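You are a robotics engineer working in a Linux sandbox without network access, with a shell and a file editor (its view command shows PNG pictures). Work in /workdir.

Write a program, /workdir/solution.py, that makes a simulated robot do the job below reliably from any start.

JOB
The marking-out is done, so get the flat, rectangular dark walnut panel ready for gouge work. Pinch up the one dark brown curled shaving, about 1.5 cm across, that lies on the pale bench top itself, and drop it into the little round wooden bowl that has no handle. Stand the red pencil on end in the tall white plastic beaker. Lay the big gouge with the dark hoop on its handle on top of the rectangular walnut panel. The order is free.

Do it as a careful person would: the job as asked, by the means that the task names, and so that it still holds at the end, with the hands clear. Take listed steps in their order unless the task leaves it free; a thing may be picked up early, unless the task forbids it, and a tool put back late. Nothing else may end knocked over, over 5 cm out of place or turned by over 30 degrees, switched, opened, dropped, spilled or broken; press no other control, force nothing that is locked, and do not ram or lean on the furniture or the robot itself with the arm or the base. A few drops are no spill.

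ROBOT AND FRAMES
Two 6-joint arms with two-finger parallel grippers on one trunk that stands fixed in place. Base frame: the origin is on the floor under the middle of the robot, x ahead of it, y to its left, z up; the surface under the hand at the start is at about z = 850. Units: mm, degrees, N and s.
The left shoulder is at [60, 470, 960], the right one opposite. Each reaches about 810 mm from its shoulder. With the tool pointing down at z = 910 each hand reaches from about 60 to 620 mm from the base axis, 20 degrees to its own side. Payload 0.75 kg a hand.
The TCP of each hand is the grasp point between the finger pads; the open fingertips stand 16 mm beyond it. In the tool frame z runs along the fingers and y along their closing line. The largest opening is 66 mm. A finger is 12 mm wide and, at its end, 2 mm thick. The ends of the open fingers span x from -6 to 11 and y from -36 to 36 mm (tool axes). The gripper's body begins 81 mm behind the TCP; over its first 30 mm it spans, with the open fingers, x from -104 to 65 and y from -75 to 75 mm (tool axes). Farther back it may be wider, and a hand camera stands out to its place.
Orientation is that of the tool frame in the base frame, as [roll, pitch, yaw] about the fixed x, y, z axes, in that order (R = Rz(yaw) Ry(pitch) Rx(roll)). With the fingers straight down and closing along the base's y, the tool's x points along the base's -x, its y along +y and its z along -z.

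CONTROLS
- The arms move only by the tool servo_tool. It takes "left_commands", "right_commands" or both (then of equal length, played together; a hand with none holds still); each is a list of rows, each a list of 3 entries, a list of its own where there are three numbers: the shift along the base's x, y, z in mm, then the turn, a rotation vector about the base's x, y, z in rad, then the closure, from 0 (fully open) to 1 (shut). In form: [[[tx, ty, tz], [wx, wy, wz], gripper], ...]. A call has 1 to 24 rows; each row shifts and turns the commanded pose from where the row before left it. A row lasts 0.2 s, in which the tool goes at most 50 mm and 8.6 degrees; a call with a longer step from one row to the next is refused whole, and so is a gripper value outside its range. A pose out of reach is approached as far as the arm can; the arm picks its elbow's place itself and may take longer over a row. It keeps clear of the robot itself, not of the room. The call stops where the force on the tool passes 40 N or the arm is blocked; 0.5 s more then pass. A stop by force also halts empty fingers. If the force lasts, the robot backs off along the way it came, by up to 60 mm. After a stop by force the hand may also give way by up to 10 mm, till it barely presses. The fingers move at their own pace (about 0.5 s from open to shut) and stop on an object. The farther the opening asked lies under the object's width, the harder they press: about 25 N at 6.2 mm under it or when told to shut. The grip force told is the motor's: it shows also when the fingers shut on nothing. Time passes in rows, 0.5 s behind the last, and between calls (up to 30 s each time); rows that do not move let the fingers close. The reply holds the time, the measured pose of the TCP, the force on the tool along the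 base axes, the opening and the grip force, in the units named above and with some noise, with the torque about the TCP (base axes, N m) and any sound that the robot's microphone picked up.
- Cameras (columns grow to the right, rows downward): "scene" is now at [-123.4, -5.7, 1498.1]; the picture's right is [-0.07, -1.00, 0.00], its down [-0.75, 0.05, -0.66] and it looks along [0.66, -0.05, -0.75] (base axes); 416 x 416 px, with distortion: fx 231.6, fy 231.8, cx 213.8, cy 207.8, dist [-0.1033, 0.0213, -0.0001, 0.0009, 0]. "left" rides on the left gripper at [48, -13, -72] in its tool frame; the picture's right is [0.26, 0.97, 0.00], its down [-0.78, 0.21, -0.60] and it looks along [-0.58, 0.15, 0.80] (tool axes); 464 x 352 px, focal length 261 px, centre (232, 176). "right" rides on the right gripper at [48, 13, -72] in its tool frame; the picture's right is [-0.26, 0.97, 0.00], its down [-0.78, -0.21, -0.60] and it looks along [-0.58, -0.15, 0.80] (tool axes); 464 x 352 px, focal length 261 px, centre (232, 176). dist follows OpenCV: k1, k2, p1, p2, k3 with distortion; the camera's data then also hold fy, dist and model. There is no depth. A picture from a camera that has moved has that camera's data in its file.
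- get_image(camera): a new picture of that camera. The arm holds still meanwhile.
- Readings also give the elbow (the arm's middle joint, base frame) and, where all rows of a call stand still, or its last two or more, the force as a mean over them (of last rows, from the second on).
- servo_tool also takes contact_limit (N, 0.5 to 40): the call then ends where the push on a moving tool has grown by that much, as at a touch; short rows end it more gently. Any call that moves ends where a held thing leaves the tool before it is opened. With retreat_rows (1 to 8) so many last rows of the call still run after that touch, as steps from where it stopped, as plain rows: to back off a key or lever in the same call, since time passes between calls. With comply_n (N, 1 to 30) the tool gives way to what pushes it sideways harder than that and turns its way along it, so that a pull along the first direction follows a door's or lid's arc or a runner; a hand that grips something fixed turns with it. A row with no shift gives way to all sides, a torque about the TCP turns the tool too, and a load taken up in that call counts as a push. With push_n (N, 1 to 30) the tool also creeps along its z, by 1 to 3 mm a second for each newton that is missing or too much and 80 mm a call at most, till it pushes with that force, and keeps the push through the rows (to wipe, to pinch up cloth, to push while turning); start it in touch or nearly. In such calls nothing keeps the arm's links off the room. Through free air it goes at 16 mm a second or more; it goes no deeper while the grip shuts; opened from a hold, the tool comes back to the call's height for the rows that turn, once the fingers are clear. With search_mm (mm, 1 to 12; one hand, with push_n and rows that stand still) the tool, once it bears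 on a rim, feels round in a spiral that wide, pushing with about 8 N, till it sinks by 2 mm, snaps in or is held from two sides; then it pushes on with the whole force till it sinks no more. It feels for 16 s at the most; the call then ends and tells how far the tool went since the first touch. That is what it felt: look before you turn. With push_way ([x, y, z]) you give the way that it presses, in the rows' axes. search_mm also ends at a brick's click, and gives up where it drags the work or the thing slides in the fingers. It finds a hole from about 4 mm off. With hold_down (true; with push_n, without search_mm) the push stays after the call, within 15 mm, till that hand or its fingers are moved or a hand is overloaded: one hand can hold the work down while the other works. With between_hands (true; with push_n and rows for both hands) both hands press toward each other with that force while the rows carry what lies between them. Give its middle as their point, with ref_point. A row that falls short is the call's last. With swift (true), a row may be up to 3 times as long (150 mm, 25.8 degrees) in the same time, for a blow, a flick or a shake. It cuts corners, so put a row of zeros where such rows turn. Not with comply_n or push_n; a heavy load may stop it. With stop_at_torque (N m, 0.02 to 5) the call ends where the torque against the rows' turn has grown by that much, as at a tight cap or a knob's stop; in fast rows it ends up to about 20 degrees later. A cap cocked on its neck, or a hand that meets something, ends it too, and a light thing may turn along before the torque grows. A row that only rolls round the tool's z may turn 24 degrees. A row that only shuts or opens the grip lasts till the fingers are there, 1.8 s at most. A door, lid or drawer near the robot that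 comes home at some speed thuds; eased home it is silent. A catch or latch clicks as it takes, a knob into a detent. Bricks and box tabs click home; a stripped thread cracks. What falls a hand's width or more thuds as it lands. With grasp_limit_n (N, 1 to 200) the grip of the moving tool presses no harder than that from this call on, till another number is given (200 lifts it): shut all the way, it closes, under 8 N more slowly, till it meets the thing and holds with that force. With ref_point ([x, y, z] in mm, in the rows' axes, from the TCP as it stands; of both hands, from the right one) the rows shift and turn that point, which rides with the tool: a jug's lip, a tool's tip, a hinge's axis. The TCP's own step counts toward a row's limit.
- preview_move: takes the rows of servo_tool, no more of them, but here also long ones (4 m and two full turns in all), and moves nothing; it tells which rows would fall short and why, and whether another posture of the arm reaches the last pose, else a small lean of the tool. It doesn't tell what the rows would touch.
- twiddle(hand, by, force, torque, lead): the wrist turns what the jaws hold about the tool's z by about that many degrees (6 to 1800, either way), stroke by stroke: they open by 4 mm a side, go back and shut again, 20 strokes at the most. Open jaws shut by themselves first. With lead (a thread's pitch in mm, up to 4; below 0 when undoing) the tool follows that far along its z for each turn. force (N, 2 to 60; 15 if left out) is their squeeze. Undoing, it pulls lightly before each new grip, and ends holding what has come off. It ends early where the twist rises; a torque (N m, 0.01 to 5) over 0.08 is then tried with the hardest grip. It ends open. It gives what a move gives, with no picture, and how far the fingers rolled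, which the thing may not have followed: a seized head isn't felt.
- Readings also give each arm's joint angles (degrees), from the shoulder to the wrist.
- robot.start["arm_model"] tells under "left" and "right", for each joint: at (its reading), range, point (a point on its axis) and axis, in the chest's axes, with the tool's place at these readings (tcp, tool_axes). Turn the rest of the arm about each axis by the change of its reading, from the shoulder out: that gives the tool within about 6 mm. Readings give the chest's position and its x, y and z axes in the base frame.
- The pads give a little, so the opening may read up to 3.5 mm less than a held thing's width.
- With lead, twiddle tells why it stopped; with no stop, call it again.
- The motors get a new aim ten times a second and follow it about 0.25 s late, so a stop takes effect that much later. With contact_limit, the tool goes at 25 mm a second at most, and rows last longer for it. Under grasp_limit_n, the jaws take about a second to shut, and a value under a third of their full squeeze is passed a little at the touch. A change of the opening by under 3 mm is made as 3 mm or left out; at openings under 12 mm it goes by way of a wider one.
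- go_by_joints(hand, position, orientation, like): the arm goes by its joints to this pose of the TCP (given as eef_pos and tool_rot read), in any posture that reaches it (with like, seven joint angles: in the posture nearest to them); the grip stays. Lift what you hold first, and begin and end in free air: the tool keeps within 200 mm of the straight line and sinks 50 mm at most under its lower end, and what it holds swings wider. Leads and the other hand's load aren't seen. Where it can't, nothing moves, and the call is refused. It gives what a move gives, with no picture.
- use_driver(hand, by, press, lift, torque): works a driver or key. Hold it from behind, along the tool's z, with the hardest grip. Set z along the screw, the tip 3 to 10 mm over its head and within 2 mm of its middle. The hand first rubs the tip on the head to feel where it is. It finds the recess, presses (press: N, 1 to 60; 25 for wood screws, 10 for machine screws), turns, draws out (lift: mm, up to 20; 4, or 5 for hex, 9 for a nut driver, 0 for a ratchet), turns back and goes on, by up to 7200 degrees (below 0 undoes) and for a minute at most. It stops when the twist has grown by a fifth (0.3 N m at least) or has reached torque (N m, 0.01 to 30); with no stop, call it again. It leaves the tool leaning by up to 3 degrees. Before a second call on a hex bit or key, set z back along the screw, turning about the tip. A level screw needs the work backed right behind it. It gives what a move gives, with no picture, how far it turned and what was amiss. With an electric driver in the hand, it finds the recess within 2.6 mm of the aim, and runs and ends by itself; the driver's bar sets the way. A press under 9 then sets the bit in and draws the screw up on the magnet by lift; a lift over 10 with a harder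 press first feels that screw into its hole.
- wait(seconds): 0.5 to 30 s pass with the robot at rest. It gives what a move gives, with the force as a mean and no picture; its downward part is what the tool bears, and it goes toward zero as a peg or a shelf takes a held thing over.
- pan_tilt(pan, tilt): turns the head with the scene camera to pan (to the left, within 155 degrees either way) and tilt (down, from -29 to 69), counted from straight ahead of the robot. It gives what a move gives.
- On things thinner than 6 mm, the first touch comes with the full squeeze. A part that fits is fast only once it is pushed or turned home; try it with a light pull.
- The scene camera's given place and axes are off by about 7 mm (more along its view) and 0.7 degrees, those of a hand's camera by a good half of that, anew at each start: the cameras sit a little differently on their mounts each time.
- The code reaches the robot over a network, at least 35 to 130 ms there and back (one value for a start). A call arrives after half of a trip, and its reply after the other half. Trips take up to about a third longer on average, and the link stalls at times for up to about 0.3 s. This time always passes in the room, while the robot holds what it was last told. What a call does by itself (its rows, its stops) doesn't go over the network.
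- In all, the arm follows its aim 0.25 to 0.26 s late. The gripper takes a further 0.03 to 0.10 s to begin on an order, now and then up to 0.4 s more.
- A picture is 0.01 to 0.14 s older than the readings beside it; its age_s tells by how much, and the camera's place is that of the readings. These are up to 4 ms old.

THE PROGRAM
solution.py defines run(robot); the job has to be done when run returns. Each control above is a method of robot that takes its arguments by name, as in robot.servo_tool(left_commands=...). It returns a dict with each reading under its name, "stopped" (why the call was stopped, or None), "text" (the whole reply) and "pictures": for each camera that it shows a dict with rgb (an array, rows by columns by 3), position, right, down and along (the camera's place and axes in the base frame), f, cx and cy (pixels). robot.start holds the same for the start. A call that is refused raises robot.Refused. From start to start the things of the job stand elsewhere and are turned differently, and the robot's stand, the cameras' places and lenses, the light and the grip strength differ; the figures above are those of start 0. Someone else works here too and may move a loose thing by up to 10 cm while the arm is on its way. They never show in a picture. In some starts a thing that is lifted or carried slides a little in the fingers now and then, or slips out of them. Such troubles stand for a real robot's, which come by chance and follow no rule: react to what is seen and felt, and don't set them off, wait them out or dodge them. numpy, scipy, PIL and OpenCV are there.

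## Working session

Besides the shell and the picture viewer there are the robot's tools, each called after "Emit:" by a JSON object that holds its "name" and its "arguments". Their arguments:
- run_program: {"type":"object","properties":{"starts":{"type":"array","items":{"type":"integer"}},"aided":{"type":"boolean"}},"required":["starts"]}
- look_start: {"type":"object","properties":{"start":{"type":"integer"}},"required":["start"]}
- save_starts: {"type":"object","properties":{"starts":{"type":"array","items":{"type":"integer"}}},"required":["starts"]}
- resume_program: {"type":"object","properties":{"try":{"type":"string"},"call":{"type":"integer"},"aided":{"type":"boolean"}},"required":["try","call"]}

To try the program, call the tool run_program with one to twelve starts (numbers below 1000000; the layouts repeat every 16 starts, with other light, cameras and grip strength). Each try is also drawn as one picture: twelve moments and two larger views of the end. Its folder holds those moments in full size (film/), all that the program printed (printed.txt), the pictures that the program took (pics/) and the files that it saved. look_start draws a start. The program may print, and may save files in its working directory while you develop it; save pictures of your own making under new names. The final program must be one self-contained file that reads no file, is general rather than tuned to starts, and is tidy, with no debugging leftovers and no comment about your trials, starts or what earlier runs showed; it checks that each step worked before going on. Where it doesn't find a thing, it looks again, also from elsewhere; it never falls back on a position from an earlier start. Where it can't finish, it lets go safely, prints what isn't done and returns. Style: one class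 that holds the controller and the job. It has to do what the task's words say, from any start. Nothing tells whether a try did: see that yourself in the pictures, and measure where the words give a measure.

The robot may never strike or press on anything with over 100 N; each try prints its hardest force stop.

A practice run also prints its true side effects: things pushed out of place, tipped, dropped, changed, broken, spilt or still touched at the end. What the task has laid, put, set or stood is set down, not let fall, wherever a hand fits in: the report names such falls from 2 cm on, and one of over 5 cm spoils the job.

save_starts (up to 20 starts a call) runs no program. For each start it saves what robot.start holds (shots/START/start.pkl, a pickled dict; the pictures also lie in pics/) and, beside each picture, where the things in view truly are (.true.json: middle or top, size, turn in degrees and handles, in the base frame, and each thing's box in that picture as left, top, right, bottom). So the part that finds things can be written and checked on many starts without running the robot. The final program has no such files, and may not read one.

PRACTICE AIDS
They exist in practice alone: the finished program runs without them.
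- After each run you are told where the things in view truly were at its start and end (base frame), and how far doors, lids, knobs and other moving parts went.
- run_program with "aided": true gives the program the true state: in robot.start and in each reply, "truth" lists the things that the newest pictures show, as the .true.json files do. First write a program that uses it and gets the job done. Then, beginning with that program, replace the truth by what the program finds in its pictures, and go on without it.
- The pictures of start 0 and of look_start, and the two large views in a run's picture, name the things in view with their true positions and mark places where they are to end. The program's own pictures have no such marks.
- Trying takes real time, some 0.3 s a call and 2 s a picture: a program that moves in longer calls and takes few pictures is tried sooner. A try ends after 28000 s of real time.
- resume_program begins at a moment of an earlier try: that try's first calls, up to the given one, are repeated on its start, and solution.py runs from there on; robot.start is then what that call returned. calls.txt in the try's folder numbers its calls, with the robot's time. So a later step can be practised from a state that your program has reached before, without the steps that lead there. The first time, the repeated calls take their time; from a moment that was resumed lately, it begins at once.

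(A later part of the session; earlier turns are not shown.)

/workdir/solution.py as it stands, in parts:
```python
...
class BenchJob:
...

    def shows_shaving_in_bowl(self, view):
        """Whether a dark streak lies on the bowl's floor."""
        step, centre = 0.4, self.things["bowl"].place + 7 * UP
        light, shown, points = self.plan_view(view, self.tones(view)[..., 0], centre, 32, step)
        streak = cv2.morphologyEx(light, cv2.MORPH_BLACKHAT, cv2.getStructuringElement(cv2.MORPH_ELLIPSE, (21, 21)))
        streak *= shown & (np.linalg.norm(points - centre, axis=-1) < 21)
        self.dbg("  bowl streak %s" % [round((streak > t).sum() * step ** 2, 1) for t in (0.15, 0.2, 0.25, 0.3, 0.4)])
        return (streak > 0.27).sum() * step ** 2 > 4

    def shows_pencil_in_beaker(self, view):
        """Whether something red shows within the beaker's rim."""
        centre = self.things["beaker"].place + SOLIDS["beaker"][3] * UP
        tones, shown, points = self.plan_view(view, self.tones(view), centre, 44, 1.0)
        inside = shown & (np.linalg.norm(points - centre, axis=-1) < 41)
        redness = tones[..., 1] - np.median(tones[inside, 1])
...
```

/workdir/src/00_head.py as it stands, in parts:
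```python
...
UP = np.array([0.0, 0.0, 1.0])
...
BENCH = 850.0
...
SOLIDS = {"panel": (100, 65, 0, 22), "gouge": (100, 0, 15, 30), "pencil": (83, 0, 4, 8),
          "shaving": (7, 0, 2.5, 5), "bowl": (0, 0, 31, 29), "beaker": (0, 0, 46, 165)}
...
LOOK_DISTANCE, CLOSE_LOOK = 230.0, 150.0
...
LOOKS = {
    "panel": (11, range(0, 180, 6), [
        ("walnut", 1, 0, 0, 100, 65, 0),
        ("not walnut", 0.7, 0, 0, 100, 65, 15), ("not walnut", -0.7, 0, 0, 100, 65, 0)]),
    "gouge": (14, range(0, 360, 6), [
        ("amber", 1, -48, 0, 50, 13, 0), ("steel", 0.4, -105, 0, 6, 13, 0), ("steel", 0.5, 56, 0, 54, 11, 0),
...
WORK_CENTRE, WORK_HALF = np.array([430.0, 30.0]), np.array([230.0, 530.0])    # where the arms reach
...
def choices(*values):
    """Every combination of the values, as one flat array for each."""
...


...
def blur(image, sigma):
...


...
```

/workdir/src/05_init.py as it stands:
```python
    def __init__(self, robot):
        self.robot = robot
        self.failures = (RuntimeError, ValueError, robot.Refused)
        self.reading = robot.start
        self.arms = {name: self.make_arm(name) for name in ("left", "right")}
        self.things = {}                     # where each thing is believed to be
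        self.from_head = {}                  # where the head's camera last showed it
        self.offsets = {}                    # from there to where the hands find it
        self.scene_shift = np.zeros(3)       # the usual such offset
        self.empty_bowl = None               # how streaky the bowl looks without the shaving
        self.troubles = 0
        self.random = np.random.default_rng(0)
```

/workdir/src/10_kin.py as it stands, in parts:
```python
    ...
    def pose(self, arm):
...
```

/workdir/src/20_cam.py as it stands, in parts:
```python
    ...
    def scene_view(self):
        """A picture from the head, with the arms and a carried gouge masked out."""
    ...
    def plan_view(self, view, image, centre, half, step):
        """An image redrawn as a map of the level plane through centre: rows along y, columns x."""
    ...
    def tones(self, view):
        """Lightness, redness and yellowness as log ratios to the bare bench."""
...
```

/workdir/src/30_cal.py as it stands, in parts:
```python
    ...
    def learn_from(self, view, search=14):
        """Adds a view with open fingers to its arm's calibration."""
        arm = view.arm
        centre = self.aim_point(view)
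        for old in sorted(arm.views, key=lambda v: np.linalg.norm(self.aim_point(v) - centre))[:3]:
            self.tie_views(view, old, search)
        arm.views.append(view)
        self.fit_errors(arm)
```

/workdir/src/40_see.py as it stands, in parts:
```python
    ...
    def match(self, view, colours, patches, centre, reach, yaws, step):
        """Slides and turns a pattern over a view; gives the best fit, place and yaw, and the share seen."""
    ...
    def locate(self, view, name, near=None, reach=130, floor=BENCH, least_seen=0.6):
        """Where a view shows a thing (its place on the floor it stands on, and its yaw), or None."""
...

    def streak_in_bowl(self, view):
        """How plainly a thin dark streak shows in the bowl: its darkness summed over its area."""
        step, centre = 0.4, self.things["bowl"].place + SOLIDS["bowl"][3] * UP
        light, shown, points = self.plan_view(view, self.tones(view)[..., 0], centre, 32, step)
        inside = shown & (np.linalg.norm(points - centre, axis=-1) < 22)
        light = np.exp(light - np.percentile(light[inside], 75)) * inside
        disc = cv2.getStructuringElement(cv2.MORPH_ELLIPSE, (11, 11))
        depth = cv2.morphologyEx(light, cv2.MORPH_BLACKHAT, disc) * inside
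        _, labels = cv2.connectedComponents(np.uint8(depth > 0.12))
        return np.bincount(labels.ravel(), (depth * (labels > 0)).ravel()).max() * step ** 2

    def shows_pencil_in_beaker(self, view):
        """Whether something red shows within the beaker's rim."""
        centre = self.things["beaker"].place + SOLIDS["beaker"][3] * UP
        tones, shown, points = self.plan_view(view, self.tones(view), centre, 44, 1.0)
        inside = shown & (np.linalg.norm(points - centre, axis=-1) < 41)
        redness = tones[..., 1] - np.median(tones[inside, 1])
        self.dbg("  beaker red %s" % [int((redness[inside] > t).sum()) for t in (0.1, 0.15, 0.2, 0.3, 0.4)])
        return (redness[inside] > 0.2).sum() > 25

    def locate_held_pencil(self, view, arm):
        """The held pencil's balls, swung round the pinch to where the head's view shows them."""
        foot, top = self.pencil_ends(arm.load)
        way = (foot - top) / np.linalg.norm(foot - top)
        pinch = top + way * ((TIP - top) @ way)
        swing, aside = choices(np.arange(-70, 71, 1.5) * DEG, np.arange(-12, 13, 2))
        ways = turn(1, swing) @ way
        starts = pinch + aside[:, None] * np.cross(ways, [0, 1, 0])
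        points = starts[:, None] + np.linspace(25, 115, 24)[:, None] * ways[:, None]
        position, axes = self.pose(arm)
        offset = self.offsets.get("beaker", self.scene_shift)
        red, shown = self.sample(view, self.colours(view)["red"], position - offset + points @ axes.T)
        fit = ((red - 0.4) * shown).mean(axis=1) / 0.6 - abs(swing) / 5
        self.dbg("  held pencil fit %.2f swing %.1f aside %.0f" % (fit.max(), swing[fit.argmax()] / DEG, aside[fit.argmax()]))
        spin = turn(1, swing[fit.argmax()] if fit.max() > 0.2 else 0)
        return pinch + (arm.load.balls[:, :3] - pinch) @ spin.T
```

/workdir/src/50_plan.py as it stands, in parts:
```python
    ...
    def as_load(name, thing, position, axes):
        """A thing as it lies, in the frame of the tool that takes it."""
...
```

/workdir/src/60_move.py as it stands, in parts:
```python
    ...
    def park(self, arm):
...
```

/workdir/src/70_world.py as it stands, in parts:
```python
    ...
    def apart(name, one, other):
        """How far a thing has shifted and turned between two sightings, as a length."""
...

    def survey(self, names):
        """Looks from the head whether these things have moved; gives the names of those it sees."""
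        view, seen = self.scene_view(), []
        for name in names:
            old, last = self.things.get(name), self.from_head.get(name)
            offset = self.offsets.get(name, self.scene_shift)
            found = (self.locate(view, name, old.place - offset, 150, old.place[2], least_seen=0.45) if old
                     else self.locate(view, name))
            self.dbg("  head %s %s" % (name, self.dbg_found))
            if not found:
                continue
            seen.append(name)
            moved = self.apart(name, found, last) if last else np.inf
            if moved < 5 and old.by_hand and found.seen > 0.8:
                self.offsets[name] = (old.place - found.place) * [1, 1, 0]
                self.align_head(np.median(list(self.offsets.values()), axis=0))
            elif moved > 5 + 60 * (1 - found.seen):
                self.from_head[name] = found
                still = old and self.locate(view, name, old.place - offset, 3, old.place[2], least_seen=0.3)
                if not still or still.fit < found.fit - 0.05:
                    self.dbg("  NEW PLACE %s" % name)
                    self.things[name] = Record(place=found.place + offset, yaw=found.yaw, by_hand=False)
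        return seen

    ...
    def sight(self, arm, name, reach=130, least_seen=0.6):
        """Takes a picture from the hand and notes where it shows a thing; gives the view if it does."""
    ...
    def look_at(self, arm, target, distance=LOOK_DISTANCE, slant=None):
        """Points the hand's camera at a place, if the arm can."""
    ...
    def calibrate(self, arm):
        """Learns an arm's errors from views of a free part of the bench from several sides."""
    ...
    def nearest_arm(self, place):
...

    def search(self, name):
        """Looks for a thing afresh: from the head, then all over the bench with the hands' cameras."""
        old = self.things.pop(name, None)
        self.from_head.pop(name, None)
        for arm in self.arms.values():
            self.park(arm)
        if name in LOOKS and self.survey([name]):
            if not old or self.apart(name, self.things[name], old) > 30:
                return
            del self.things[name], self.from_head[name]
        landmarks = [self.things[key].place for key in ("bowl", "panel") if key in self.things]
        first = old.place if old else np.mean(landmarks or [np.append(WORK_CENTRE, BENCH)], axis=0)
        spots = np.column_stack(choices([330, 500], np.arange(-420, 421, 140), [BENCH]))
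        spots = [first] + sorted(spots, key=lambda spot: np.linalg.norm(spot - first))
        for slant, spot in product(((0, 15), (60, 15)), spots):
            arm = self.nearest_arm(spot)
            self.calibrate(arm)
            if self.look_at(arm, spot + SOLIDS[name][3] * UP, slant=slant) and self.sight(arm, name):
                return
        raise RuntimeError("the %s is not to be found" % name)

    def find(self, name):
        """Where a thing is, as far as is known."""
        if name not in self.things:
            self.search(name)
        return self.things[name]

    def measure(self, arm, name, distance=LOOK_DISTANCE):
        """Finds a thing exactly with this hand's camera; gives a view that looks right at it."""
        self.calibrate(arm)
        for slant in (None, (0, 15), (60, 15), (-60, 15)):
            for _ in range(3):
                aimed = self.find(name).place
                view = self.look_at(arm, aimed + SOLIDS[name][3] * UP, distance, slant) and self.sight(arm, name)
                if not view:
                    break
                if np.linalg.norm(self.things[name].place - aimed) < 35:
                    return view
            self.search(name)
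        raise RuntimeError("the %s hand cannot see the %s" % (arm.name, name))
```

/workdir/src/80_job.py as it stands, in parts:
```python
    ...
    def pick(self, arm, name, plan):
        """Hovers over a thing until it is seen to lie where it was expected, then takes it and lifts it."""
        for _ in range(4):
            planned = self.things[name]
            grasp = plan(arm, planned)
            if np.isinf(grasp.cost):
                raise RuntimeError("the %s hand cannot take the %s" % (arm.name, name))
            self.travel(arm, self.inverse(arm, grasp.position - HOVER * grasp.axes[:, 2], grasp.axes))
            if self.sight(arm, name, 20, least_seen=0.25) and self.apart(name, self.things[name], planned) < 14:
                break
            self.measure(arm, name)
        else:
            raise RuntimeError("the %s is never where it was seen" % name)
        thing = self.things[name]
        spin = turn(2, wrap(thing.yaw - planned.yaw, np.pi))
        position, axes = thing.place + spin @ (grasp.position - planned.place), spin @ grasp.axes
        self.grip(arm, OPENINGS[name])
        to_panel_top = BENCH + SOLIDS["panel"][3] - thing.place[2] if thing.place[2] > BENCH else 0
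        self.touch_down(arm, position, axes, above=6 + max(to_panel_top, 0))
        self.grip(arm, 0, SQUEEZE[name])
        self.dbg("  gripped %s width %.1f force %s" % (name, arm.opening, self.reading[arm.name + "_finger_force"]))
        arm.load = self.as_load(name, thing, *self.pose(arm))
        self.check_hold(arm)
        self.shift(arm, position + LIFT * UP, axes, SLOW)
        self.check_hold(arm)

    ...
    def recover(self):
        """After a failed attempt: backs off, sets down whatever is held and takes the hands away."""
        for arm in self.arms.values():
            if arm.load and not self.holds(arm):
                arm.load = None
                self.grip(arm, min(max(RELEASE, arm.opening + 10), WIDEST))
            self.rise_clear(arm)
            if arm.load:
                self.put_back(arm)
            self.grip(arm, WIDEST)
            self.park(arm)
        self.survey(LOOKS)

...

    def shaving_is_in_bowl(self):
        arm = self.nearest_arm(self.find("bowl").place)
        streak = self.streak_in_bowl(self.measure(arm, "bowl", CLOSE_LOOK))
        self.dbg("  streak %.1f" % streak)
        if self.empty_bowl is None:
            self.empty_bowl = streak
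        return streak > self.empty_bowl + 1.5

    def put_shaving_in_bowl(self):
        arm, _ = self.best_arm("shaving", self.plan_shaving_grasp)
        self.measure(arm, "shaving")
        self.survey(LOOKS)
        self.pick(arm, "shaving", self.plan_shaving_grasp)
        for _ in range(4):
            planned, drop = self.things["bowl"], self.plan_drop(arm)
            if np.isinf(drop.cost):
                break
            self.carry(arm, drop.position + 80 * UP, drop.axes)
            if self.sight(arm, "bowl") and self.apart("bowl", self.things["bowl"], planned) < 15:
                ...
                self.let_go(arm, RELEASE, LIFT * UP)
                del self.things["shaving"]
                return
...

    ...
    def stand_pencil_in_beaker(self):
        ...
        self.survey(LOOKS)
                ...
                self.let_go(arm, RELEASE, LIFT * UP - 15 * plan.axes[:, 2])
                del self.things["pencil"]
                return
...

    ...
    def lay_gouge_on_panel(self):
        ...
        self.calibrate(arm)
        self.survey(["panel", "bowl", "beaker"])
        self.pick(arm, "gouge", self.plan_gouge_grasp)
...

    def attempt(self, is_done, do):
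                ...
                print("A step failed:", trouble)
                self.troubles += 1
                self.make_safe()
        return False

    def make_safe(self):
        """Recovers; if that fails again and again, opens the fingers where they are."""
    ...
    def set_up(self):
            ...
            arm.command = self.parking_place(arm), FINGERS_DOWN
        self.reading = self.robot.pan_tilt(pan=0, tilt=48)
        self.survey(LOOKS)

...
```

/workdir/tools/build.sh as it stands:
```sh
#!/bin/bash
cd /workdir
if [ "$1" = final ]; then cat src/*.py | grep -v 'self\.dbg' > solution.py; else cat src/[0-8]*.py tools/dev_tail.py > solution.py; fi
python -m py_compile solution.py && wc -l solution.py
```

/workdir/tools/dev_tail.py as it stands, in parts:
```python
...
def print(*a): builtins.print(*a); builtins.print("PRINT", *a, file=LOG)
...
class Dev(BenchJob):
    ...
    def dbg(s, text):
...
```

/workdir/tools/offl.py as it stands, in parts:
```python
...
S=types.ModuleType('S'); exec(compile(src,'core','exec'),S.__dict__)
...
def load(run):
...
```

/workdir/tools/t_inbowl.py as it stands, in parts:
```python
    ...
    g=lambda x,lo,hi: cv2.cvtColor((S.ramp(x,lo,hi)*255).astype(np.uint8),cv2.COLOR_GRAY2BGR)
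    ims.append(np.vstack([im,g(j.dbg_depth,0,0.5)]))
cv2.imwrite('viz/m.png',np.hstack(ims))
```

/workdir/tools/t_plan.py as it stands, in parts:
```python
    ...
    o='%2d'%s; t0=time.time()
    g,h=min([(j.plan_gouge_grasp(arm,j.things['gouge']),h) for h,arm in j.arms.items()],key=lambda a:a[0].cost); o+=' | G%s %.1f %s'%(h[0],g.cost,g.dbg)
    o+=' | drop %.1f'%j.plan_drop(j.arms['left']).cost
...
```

```bash
cd /workdir; python - <<'E'
p='src/70_world.py'; s=open(p).read()
s=s.replace('''    def survey(self, names):
        """Looks from the head whether these things have moved; gives the names of those it sees."""
        view, seen = self.scene_view(), []
        for name in names:
''','''    def forget(self, name):
        self.from_head.pop(name, None)
        return self.things.pop(name, None)

    def survey(self, names=None):
        """Looks from the head where things are, or whether the known ones have moved; names those it sees."""
        view, seen = self.scene_view(), []
        for name in names or [name for name in LOOKS if name in self.things]:
''')
s=s.replace('''        old = self.things.pop(name, None)
        self.from_head.pop(name, None)
''','''        old = self.forget(name)
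''').replace("            del self.things[name], self.from_head[name]\n","            self.forget(name)\n")
open(p,'w').write(s)
p='src/80_job.py'; s=open(p).read()
s=s.replace('del self.things["shaving"]','self.forget("shaving")').replace('del self.things["pencil"]','self.forget("pencil")')
s=s.replace("self.survey(LOOKS)","self.survey()").replace('self.survey(["panel", "bowl", "beaker"])','self.survey()')
s=s.replace('''tilt=48)
        self.survey()''','''tilt=48)
        self.survey(LOOKS)''')
open(p,'w').write(s)
E
sed -i "s/o+=' | G%s %.1f %s'%(h\[0\],g.cost,g.dbg)/o+=' | G%s %.1f'%(h[0],g.cost)/" tools/t_plan.py; python tools/t_plan.py | cut -c1-200; tools/build.sh
```

```text
 0 | Gl 0.6 | drop 1.9 | P inf | Mr 0.1 -> 6.1 [285. -53.] 75 -> [365. -53.] 135 P 2.4 0.8s
 1 | Gr 1.3 | drop 1.9 | P inf | Mr 0.0 -> 6.0 [274. -10.] 67 -> [274. -10.] 97 P 2.9 0.4s
 2 | Gl 1.0 | drop 3.8 | P inf | Mr 0.3 -> 6.0 [ 326. -116.] -78 -> [ 406. -156.] -48 P 2.4 0.4s
 3 | Gr 2.9 | drop 1.9 | P 3.7 a35 gp 34 ins [  46.   80. -104.] gap 9 0.1s
 4 | Gl 1.6 | drop 1.9 | P 2.4 a35 gp 34 ins [ 44.  47. -70.] gap 9 0.4s
 5 | Gl 1.5 | drop 1.9 | P 2.9 a35 gp 34 ins [ 48.  50. -78.] gap 9 0.2s
 6 | Gl 2.1 | drop 1.9 | P 4.5 a35 gp 34 ins [ 45.  51. -72.] gap 9 0.1s
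 7 | Gl 2.1 | drop 2.4 | P 3.8 a35 gp 17 ins [ 47.  55. -79.] gap 9 0.1s
 8 | Gl 1.4 | drop 1.9 | P 2.4 a35 gp 34 ins [ 48.  64. -89.] gap 9 0.1s
 9 | Gr 2.1 | drop 1.9 | P inf | Mr 0.0 -> 5.4 [278. -82.] -113 -> [278. -82.] -83 P 2.6 0.6s
10 | Gr 1.3 | drop 1.9 | P 3.5 a35 gp 34 ins [ 49.  61. -92.] gap 9 0.2s
11 | Gl 2.0 | drop 1.9 | P inf | Ml 0.1 -> 7.2 [329.   7.] 101 -> [329. 207.] 86 P 2.5 0.3s
12 | Gl 2.5 | drop 1.9 | P 9.0 a30 gp 8 ins [ 57.  53. -92.] gap 5 | Mr 0.1 -> 5.5 [289. -22.] -135 -> [329. -22.] -165 P 2.4 0.7s
13 | Gl 0.8 | drop 1.9 | P 2.4 a35 gp 34 ins [ 47.  56. -82.] gap 9 0.2s
14 | Gr 1.3 | drop 1.9 | P 2.7 a35 gp 29 ins [  47.   75. -102.] gap 9 0.1s
15 | Gl 2.6 | drop 1.9 | P inf | Mr 0.5 -> 5.2 [ 283. -223.] -137 -> [ 283. -223.] -92 P 2.4 1.1s
1340 solution.py
```

Emit:
{"name": "run_program", "arguments": {"starts": [0,1], "aided": true}}

```text
start 0: the program ran to its end; ended at 2375 s after 747 calls; force stops 0; side effects: none; picture: runs/014_start0/film.png
truly, at the start (base frame, mm): small wooden bowl middle [542.0, 341.0, 864.0], turned -75.0 degrees; pencil middle [285.0, -53.0, 854.0], turned 75.0 degrees; white plastic beaker middle [315.0, -223.0, 933.0], turned -51.0 degrees; hooped carving gouge middle [522.0, 42.0, 863.0], turned -76.0 degrees; walnut panel middle [320.0, 197.0, 861.0], turned -144.0 degrees
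truly, at the end (base frame, mm): small wooden bowl middle [542.0, 341.0, 864.0], turned -75.0 degrees; white plastic beaker middle [315.0, -223.0, 933.0], turned -51.0 degrees; hooped carving gouge middle [319.0, 195.0, 885.0], turned -143.0 degrees; walnut panel middle [320.0, 197.0, 861.0], turned -144.0 degrees
truly, parts that move: sliding clamp jaw slides from -88 (shut) to 85 (open) mm: -0.5 at the start, -0.5 to -0.5 on the way, -0.5 at the end; vice handle turns from 0 (shut) to 6300 (open) degrees: 3734 at the start, 3734 to 3734 on the way, 3734 at the end; vice jaw slides from 0 (shut) to 70 (open) mm: 41.5 at the start, 41.5 to 41.5 on the way, 41.5 at the end; clamp release lever turns from 0 (shut) to 18 (open) degrees: -0 at the start, -0 to -0 on the way, -0 at the end; clamp trigger turns from 0 (shut) to 18 (open) degrees: -0 at the start, -0 to -0 on the way, -0 at the end
A step failed: the shaving is not to be found
A step failed: the shaving is not to be found
A step failed: the shaving is not to be found
A step failed: the shaving is not to be found
A step failed: the shaving is not to be found
A step failed: the shaving is not to be found
All done.
calls 747 pics 266 time 2374.5 cpu 1083

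start 1: the program ran to its end; ended at 377 s after 194 calls; force stops 0; side effects: none; picture: runs/014_start1/film.png
truly, at the start (base frame, mm): small wooden bowl middle [537.0, 245.0, 864.0], turned 83.0 degrees; pencil middle [274.0, -10.0, 854.0], turned 67.0 degrees; white plastic beaker middle [413.0, -287.0, 933.0], turned 175.0 degrees; hooped carving gouge middle [545.0, -45.0, 863.0], turned 88.0 degrees; walnut panel middle [421.0, -11.0, 861.0], turned -100.0 degrees
truly, at the end (base frame, mm): curled shaving middle [533.0, 243.0, 856.0], turned -17.0 degrees; small wooden bowl middle [537.0, 245.0, 864.0], turned 83.0 degrees; white plastic beaker middle [413.0, -287.0, 933.0], turned 175.0 degrees; hooped carving gouge middle [421.0, -2.0, 885.0], turned 80.0 degrees; walnut panel middle [421.0, -11.0, 861.0], turned -100.0 degrees
truly, parts that move: sliding clamp jaw slides from -88 (shut) to 85 (open) mm: -0.5 at the start, -0.5 to -0.5 on the way, -0.5 at the end; vice handle turns from 0 (shut) to 6300 (open) degrees: 3734 at the start, 3734 to 3734 on the way, 3734 at the end; vice jaw slides from 0 (shut) to 70 (open) mm: 41.5 at the start, 41.5 to 41.5 on the way, 41.5 at the end; clamp release lever turns from 0 (shut) to 18 (open) degrees: -0 at the start, -0 to -0 on the way, -0 at the end; clamp trigger turns from 0 (shut) to 18 (open) degrees: -0 at the start, -0 to -0 on the way, -0 at the end
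All done.
calls 194 pics 39 time 377.1 cpu 44
```

```bash
cd /workdir; grep -v 'shift miss\|  step \|  head\|hand shaving None' runs/014_start0/log.txt | cut -c1-130 | head -24; grep "streak" runs/014_start*/log.txt | cut -c1-80
```

```text
[4 p1 t4]   NEW PLACE panel
[4 p1 t4]   NEW PLACE gouge
[4 p1 t4]   NEW PLACE pencil
[4 p1 t4]   NEW PLACE bowl
[4 p1 t4]   NEW PLACE beaker
[4 p1 t4] == put_shaving_in_bowl 0
[12 p5 t24]   cal left target [400.  426.1 850. ] ties 6 errors [-0.   0.5 -0.7  1.9 -1.7 -0.8  1.5  3.4  1.5]
[14 p6 t30]   hand bowl (fit=(0.81), place=([550., 334., 850.]), yaw=(0.0), seen=(1.0))
[14 p6 t30]       vs truth bowl [ 8. -7.] 75.0 z [850.0, 879.0]
[14 p6 t30]   streak 0.9
[18 p7 t43]   hand shaving (place=([477.5, 290.8, 850. ]), yaw=(2.46), fit=(1.56))
[18 p7 t43]       vs truth shaving [ 7.5 -6.2] 0.2 z [850.0, 855.0]
[20 p8 t46]   hand shaving (place=([477.1, 291. , 850. ]), yaw=(2.47), fit=(1.68))
[20 p8 t46]       vs truth shaving [ 7.1 -6. ] 0.5 z [850.0, 855.0]
[23 p10 t51]   hand shaving (place=([477. , 291.1, 850. ]), yaw=(2.45), fit=(1.82))
[23 p10 t51]       vs truth shaving [ 7.  -5.9] -0.3 z [850.0, 855.0]
[32 p10 t64]   gripped shaving width 3.4 force 15.1
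[35 p11 t69]   hand bowl (fit=(0.78), place=([548., 333., 850.]), yaw=(0.0), seen=(0.96))
[35 p11 t69]       vs truth bowl [ 6. -8.] 75.0 z [850.0, 879.0]
[40 p11 t81] == put_shaving_in_bowl 1
[42 p12 t82]   hand bowl (fit=(0.79), place=([548., 333., 850.]), yaw=(0.0), seen=(1.0))
[42 p12 t82]       vs truth bowl [ 6. -8.] 75.0 z [850.0, 879.0]
[42 p12 t82]   streak 0.9
[45 p13 t92]   hand shaving False
runs/014_start0/log.txt:[14 p6 t30]   streak 0.9
runs/014_start0/log.txt:[42 p12 t82]   streak 0.9
runs/014_start0/log.txt:[125 p48 t270]   streak 1.1
runs/014_start0/log.txt:[201 p80 t472]   streak 2.6
runs/014_start0/log.txt:[343 p102 t781]   streak 1.5
runs/014_start0/log.txt:[420 p134 t1043]   streak 1.3
runs/014_start0/log.txt:[497 p166 t1324]   streak 2.2
runs/014_start0/log.txt:[655 p230 t1960]   streak 1.8
runs/014_start0/log.txt:[732 p262 t2308]   streak 2.6
runs/014_start1/log.txt:[14 p6 t30]   streak 0.9
runs/014_start1/log.txt:[64 p20 t137]   streak 3.9
```

```bash
cd /workdir; sed -i 's/g(j.dbg_depth,0,0.5)/g(j.plan_view(v,j.tones(v),c,32,0.4)[0][...,1],0,0.35)/' tools/t_inbowl.py; python tools/t_inbowl.py 014_start0:6 014_start0:11 014_start0:12 014_start0:80 014_start1:6 014_start1:20; grep -v 'shift miss\|  step \|  head\|hand shaving False' runs/014_start1/log.txt | cut -c1-130 | sed -n '14,45p'
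```

```text
[41 p16 t98]   hand shaving (place=([357.2, 284.6, 850. ]), yaw=(2.69), fit=(1.64))
[41 p16 t98]       vs truth shaving [8.2 7.6] 1.7 z [850.0, 855.0]
[44 p18 t104]   hand shaving (place=([357.3, 284.5, 850. ]), yaw=(2.68), fit=(1.79))
[44 p18 t104]       vs truth shaving [8.3 7.5] 1.1 z [850.0, 855.0]
[54 p18 t117]   gripped shaving width 3.1 force 17.4
[57 p19 t124]   hand bowl (fit=(0.84), place=([545., 256., 850.]), yaw=(0.0), seen=(0.97))
[57 p19 t124]       vs truth bowl [ 8. 11.] -83.0 z [850.0, 879.0]
[62 p19 t135] == put_shaving_in_bowl 1
[64 p20 t137]   hand bowl (fit=(0.80), place=([545., 255., 850.]), yaw=(0.0), seen=(1.0))
[64 p20 t137]       vs truth bowl [ 8. 10.] -83.0 z [850.0, 879.0]
[64 p20 t137]   streak 3.9
[64 p20 t137] == stand_pencil_in_beaker 0
[68 p21 t151]   hand beaker (fit=(0.76), place=([ 419., -294.,  850.]), yaw=(0.0), seen=(1.0))
[68 p21 t151]       vs truth beaker [ 6. -7.] 5.0 z [850.0, 1015.0]
[68 p21 t151]   beaker red [0, 0, 0, 0, 0]
[70 p22 t155]   hand pencil (fit=(0.90), place=([285.,  -7., 850.]), yaw=(1.16), seen=(1.0))
[70 p22 t155]       vs truth pencil [11.  3.] -0.2 z [850.0, 858.0]
[77 p25 t176]   hand pencil (fit=(0.89), place=([285.,  -6., 850.]), yaw=(1.16), seen=(1.0))
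[77 p25 t176]       vs truth pencil [11.  4.] -0.2 z [850.0, 858.0]
[79 p26 t182]   hand pencil (fit=(0.74), place=([287.,  -4., 850.]), yaw=(1.16), seen=(0.82))
[79 p26 t182]       vs truth pencil [13.  6.] -0.2 z [850.0, 858.0]
[88 p26 t193]   gripped pencil width 5.7 force 33.0
[105 p27 t218]   hand pencil (fit=(0.91), place=([285., -49., 850.]), yaw=(1.67), seen=(1.0))
[105 p27 t218]       vs truth pencil [8. 3.] -1.0 z [849.0, 859.0]
[109 p28 t232]   hand pencil (fit=(0.35), place=([284., -50., 850.]), yaw=(1.68), seen=(0.38))
[109 p28 t232]       vs truth pencil [7. 2.] -0.2 z [849.0, 859.0]
[118 p28 t244]   gripped pencil width 6.4 force 33.0
[125 p29 t266]   held pencil fit 1.00 swing 0.5 aside 10
[143 p30 t288] == stand_pencil_in_beaker 1
[146 p31 t295]   hand beaker (fit=(0.66), place=([ 420., -294.,  850.]), yaw=(0.0), seen=(1.0))
[146 p31 t295]       vs truth beaker [ 7. -7.] 5.0 z [850.0, 1015.0]
[146 p31 t295]   beaker red [285, 239, 204, 142, 106]
```

View /workdir/viz/m.png

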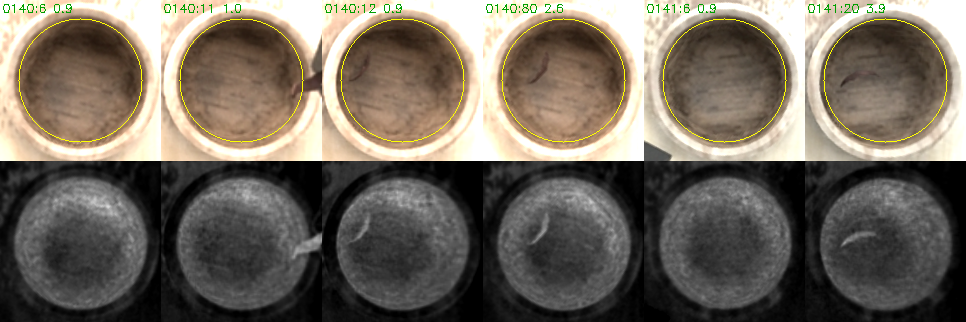

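```bash
cd /workdir; cat > tools/t_streak2.py <<'E'
import sys,os; sys.path.insert(0,'tools')
from offl import *
import pickle
if not os.path.exists('/tmp/bowls.pkl') or len(sys.argv)>1:
    D=[]
    for run in sorted(os.listdir('runs')):
        if not os.path.exists(f'runs/{run}/log.pkl') or run<'009' or run[:3]=='012': continue
        j,V,L=load(run); had=False; lab=0
        for k,v in V.items():
            load_=any(a['load'] and a['load']['name']=='shaving' for a in v.arms.values())
            if had and not load_: lab=1
            had=had or load_
            if run=='009_start4': lab=int(k>=12)
            if v.hand and not load_ and 'bowl' in v.things and np.linalg.norm(v.position-v.things['bowl']['place'])<215:
                f=j.locate(v,'bowl',v.things['bowl']['place'],30)
                if f and f.seen>0.95:
                    c=f.place+[0,0,29]; t,sh,p=j.plan_view(v,j.tones(v),c,32,0.4); D.append((run,k,lab,t,np.linalg.norm(p-c,axis=-1)))
    pickle.dump(D,open('/tmp/bowls.pkl','wb'))
D=pickle.load(open('/tmp/bowls.pkl','rb'))
def score(t,r,wl,wy,sg,th,R=23,K=15):
    inside=r<R; b=np.exp(t[...,0]-np.percentile(t[...,0][inside],75))
    x=S.blur(t[...,1]-wy*t[...,2]-wl*t[...,0],sg); x=np.where(inside,x,x.max())
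    d=cv2.morphologyEx(x,cv2.MORPH_TOPHAT,cv2.getStructuringElement(cv2.MORPH_ELLIPSE,(K,K)))*inside*np.minimum(b,1)
    _,lab=cv2.connectedComponents(np.uint8(d>th)); return np.bincount(lab.ravel(),(d*(lab>0)).ravel()).max()*0.16
for P in [(0,0,1,.04),(0,0.5,1,.05),(0,1,1,.06),(0.1,0.5,1,.06),(0.2,0.5,1,.07),(0.2,1,1,.08),(0.3,1,1,.1)]:
    print(P,'empty',np.array(sorted(score(t,r,*P) for _,_,l,t,r in D if not l)).round(1),'full',np.array(sorted(score(t,r,*P) for _,_,l,t,r in D if l)).round(1))
E
python tools/t_streak2.py 1
```

```text
(0, 0, 1, 0.04) empty [0. 0. 0. 0. 0. 0.] full [0.4 0.5 0.6 0.6 0.6 0.7 0.7 0.7 0.7 1.1]
(0, 0.5, 1, 0.05) empty [0. 0. 0. 0. 0. 0.] full [0.3 0.4 0.4 0.6 0.7 0.7 0.7 0.8 0.8 1.3]
(0, 1, 1, 0.06) empty [0. 0. 0. 0. 0. 0.] full [0.2 0.3 0.3 0.4 0.6 0.7 0.7 0.7 0.9 1.5]
(0.1, 0.5, 1, 0.06) empty [0. 0. 0. 0. 0. 0.] full [0.3 0.4 0.5 0.6 0.7 0.7 0.8 0.9 1.2 1.5]
(0.2, 0.5, 1, 0.07) empty [0. 0. 0. 0. 0. 0.] full [0.4 0.6 0.6 0.6 0.7 0.7 0.7 0.8 1.8 1.9]
(0.2, 1, 1, 0.08) empty [0. 0. 0. 0. 0. 0.] full [0.3 0.5 0.6 0.6 0.7 0.7 0.8 1.2 1.8 1.9]
(0.3, 1, 1, 0.1) empty [0. 0. 0. 0. 0. 0.] full [0.1 0.1 0.1 0.2 0.2 0.3 0.4 0.4 1.6 2.2]
```

```bash
cd /workdir; python - <<'E'
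p='src/40_see.py'; s=open(p).read()
a=s.index('    def streak_in_bowl'); b=s.index('    def shows_pencil_in_beaker')
s=s[:a]+'''    def shows_shaving_in_bowl(self, view):
        """Whether a thin streak, darker and redder than the wood, lies in the bowl."""
        step, centre = 0.4, self.things["bowl"].place + SOLIDS["bowl"][3] * UP
        tones, shown, points = self.plan_view(view, self.tones(view), centre, 32, step)
        inside = shown & (np.linalg.norm(points - centre, axis=-1) < 24)
        brown = blur(tones @ [-0.15, 1, -0.5], 1)
        disc = cv2.getStructuringElement(cv2.MORPH_ELLIPSE, (15, 15))
        streak = cv2.morphologyEx(np.where(inside, brown, brown.max()), cv2.MORPH_TOPHAT, disc) * inside
        streak *= np.minimum(np.exp(tones[..., 0] - np.percentile(tones[inside, 0], 75)), 1)
        _, labels = cv2.connectedComponents(np.uint8(streak > 0.06))
        self.dbg("  streak %.2f" % (np.bincount(labels.ravel(), (streak * (labels > 0)).ravel()).max() * step ** 2))
        return np.bincount(labels.ravel(), (streak * (labels > 0)).ravel()).max() * step ** 2 > 0.2

'''+s[b:]
open(p,'w').write(s)

p='src/05_init.py'; s=open(p).read()
s=s.replace('''        self.empty_bowl = None               # how streaky the bowl looks without the shaving
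''','''        self.handled = set()                 # the things that have been taken up
''').replace("(RuntimeError, ValueError, robot.Refused)","(RuntimeError, LookupError, ValueError, robot.Refused)")
open(p,'w').write(s)

p='src/30_cal.py'; s=open(p).read()
s=s.replace('''        arm.views.append(view)
''','''        arm.views.append(view)
        del arm.views[4:-16], arm.ties[6:-30]
''')
open(p,'w').write(s)

p='src/70_world.py'; s=open(p).read()
a=s.index('    def search'); b=s.index('    def find(')
s=s[:a]+'''    def search(self, name):
        """Looks for a thing afresh: from the head, then all over the bench with the hands' cameras."""
        old = self.forget(name)
        if name in LOOKS:
            for arm in self.arms.values():
                self.park(arm)
            if self.survey([name]) and (not old or self.apart(name, self.things[name], old) > 30):
                return
            self.forget(name)
        landmark = old or self.things.get("bowl")
        first = landmark.place if landmark else np.append(WORK_CENTRE, BENCH)
        spots = np.column_stack(choices([330, 500], np.arange(-420, 421, 140), [BENCH]))
        spots = sorted(spots, key=lambda spot: np.linalg.norm(spot - first))
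        for slant, spot in product(((0, 15), (60, 15)), [first] * bool(old) + spots):
            arm = self.nearest_arm(spot)
            self.calibrate(arm)
            if self.look_at(arm, spot + SOLIDS[name][3] * UP, slant=slant) and self.sight(arm, name):
                return
        raise LookupError("the %s is not to be found" % name)

'''+s[b:]
s=s.replace('''    def measure(self, arm, name, distance=LOOK_DISTANCE):''','''    def measure(self, arm, name, distance=LOOK_DISTANCE, first_slant=None):''')
s=s.replace("for slant in (None, (0, 15), (60, 15), (-60, 15)):","for slant in (first_slant, (0, 15), (60, 15), (-60, 15)):")
open(p,'w').write(s)

p='src/80_job.py'; s=open(p).read()
a=s.index('    def shaving_is_in_bowl'); b=s.index('    def put_shaving_in_bowl')
s=s[:a]+'''    def shaving_is_in_bowl(self):
        arm = self.nearest_arm(self.find("bowl").place)
        for slant in (None, (60, -10), (-60, -10)):
            view = self.measure(arm, "bowl", CLOSE_LOOK, slant)
            self.dbg("  %s" % self.shows_shaving_in_bowl(view))
            if "shaving" not in self.handled:
                break
            if self.shows_shaving_in_bowl(view):
                return True
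        return False

'''+s[b:]
s=s.replace('''        arm.load = self.as_load(name, thing, *self.pose(arm))
''','''        arm.load = self.as_load(name, thing, *self.pose(arm))
        self.handled.add(name)
''')
s=s.replace('''                self.troubles += 1
                self.make_safe()
''','''                self.troubles += 1
                self.make_safe()
                if isinstance(trouble, LookupError):
                    break
''')
open(p,'w').write(s)
E
grep -v 'shift miss\|  step \|  head\|hand shaving False' runs/014_start0/log.txt | cut -c1-130 | grep -A28 "== stand_pencil_in_beaker 0" | head -50;  tools/build.sh
```

```text
[201 p80 t472] == stand_pencil_in_beaker 0
[206 p81 t491]   hand beaker (fit=(0.73), place=([ 312., -222.,  850.]), yaw=(0.0), seen=(1.0))
[206 p81 t491]       vs truth beaker [-3.  1.] 51.0 z [850.0, 1015.0]
[206 p81 t491]   beaker red [0, 0, 0, 0, 0]
[208 p82 t497]   hand pencil (fit=(0.89), place=([283., -46., 850.]), yaw=(1.30), seen=(1.0))
[208 p82 t497]       vs truth pencil [-2.  7.] 0.0 z [850.0, 858.0]
[217 p85 t522]   hand pencil (fit=(0.90), place=([283., -46., 850.]), yaw=(1.30), seen=(1.0))
[217 p85 t522]       vs truth pencil [-2.  7.] 0.0 z [850.0, 858.0]
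[219 p86 t529]   hand pencil (fit=(0.70), place=([284., -43., 850.]), yaw=(1.30), seen=(0.86))
[219 p86 t529]       vs truth pencil [-1. 10.] 0.0 z [850.0, 858.0]
[229 p86 t544]   gripped pencil width 6.1 force 25.8
[247 p87 t572]   hand pencil (fit=(0.90), place=([367., -47., 850.]), yaw=(2.35), seen=(1.0))
[247 p87 t572]       vs truth pencil [-7.  5.] 0.0 z [850.0, 858.0]
[252 p88 t589]   hand pencil ('NOT', (fit=(2.54e-16), place=([363., -35., 850.]), yaw=(0.48), seen=(0.0)))
[254 p89 t594]   hand pencil (fit=(0.67), place=([319., -13., 850.]), yaw=(2.35), seen=(0.75))
[254 p89 t594]       vs truth pencil [-6.  4.] 0.0 z [850.0, 858.0]
[256 p90 t599]   hand pencil (fit=(0.89), place=([317., -11., 850.]), yaw=(2.35), seen=(1.0))
[256 p90 t599]       vs truth pencil [-8.  6.] 0.0 z [850.0, 858.0]
[258 p91 t604]   hand pencil (fit=(0.38), place=([318., -12., 850.]), yaw=(2.34), seen=(0.42))
[258 p91 t604]       vs truth pencil [-7.  5.] -0.8 z [850.0, 858.0]
[267 p91 t619]   gripped pencil width 6.8 force 25.5
[274 p92 t640]   held pencil fit 0.91 swing 0.5 aside -12
[292 p93 t662] == stand_pencil_in_beaker 1
[295 p94 t668]   hand beaker (fit=(0.65), place=([ 312., -222.,  850.]), yaw=(0.0), seen=(1.0))
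[295 p94 t668]       vs truth beaker [-3.  1.] 51.0 z [850.0, 1015.0]
[295 p94 t668]   beaker red [274, 229, 201, 142, 102]
[295 p94 t668] == lay_gouge_on_panel 0
[299 p95 t686]   hand panel (fit=(0.80), place=([328.5, 195. , 850. ]), yaw=(0.64), seen=(0.89))
[299 p95 t686]       vs truth panel [ 8.5 -2. ] 0.8 z [850.0, 872.0]
--
[732 p262 t2308] == stand_pencil_in_beaker 0
[737 p263 t2331]   hand beaker (fit=(0.66), place=([ 312., -222.,  850.]), yaw=(0.0), seen=(1.0))
[737 p263 t2331]       vs truth beaker [-3.  1.] 51.0 z [850.0, 1015.0]
[737 p263 t2331]   beaker red [275, 221, 191, 133, 93]
[737 p263 t2331] == lay_gouge_on_panel 0
[741 p264 t2352]   hand panel (fit=(0.40), place=([330.5, 195. , 850. ]), yaw=(0.62), seen=(0.89))
[741 p264 t2352]       vs truth panel [10.5 -2. ] 0.0 z [850.0, 872.0]
[743 p265 t2361]   hand gouge (fit=(0.74), place=([328.5, 194. , 872. ]), yaw=(3.78), seen=(0.91))
[743 p265 t2361]       vs truth gouge [ 9.5 -1. ] -0.2 z [867.0, 904.0]
PRINT All done.
PRINT calls 747 pics 266 time 2374.5 cpu 1083
1349 solution.py
```

View /workdir/runs/014_start1/film.png

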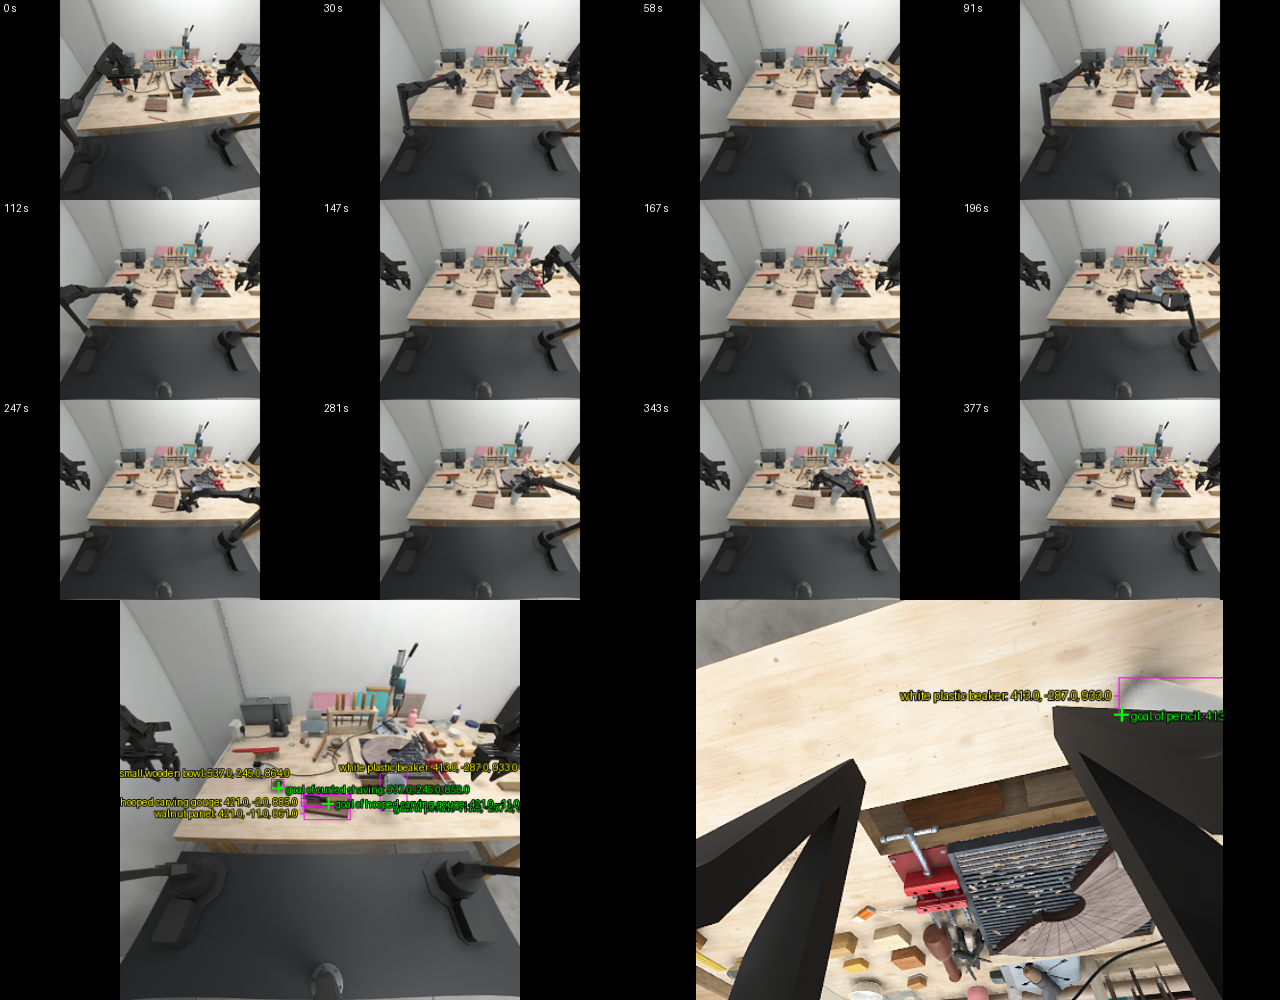

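```bash
cd /workdir; sed -i 's/np.arange(-12, 13, 2))/np.arange(-20, 21, 2))/' src/40_see.py; tools/build.sh; cat > tools/sum.py <<'E'
import sys,glob,re
for d in sorted(glob.glob('runs/%s_*'%sys.argv[1]),key=lambda d:int(d.split('start')[1])):
    L=open(d+'/log.txt').read().splitlines(); o=[]
    for l in L:
        m=re.match(r'\[(\d+) p(\d+) t(\d+)\] *(.*)',l); t=m.group(4) if m else l; p='p'+m.group(2) if m else ''
        if t.startswith('=='): o.append('|'+t.split()[1].split('_')[1][:4]+t.split()[2])
        elif t.startswith('gripped'): o.append('w'+t.split()[3])
        elif t.startswith('streak'): 
            x='s'+t.split()[1]
            if o[-1]!=x: o.append(x)
        elif t.startswith('held pencil'): o.append('held(%s,%s,%s)'%tuple(t.split()[3::2]))
        elif t.startswith('beaker red'): o.append('red'+t.split()[4].strip(','))
        elif t.startswith('NEW PLACE') and m.group(2)!='1': o.append('NEW-'+t.split()[2]+'@'+p)
        elif "'NOT'" in t: o.append('NOT-'+t.split()[1]+'@'+p)
        elif t.startswith('PRINT'): o.append('<'+t[6:90]+'>')
        elif 'Error' in t: o.append(t)
    print(d[5:],' '.join(o))
E
```

```text
1349 solution.py
```

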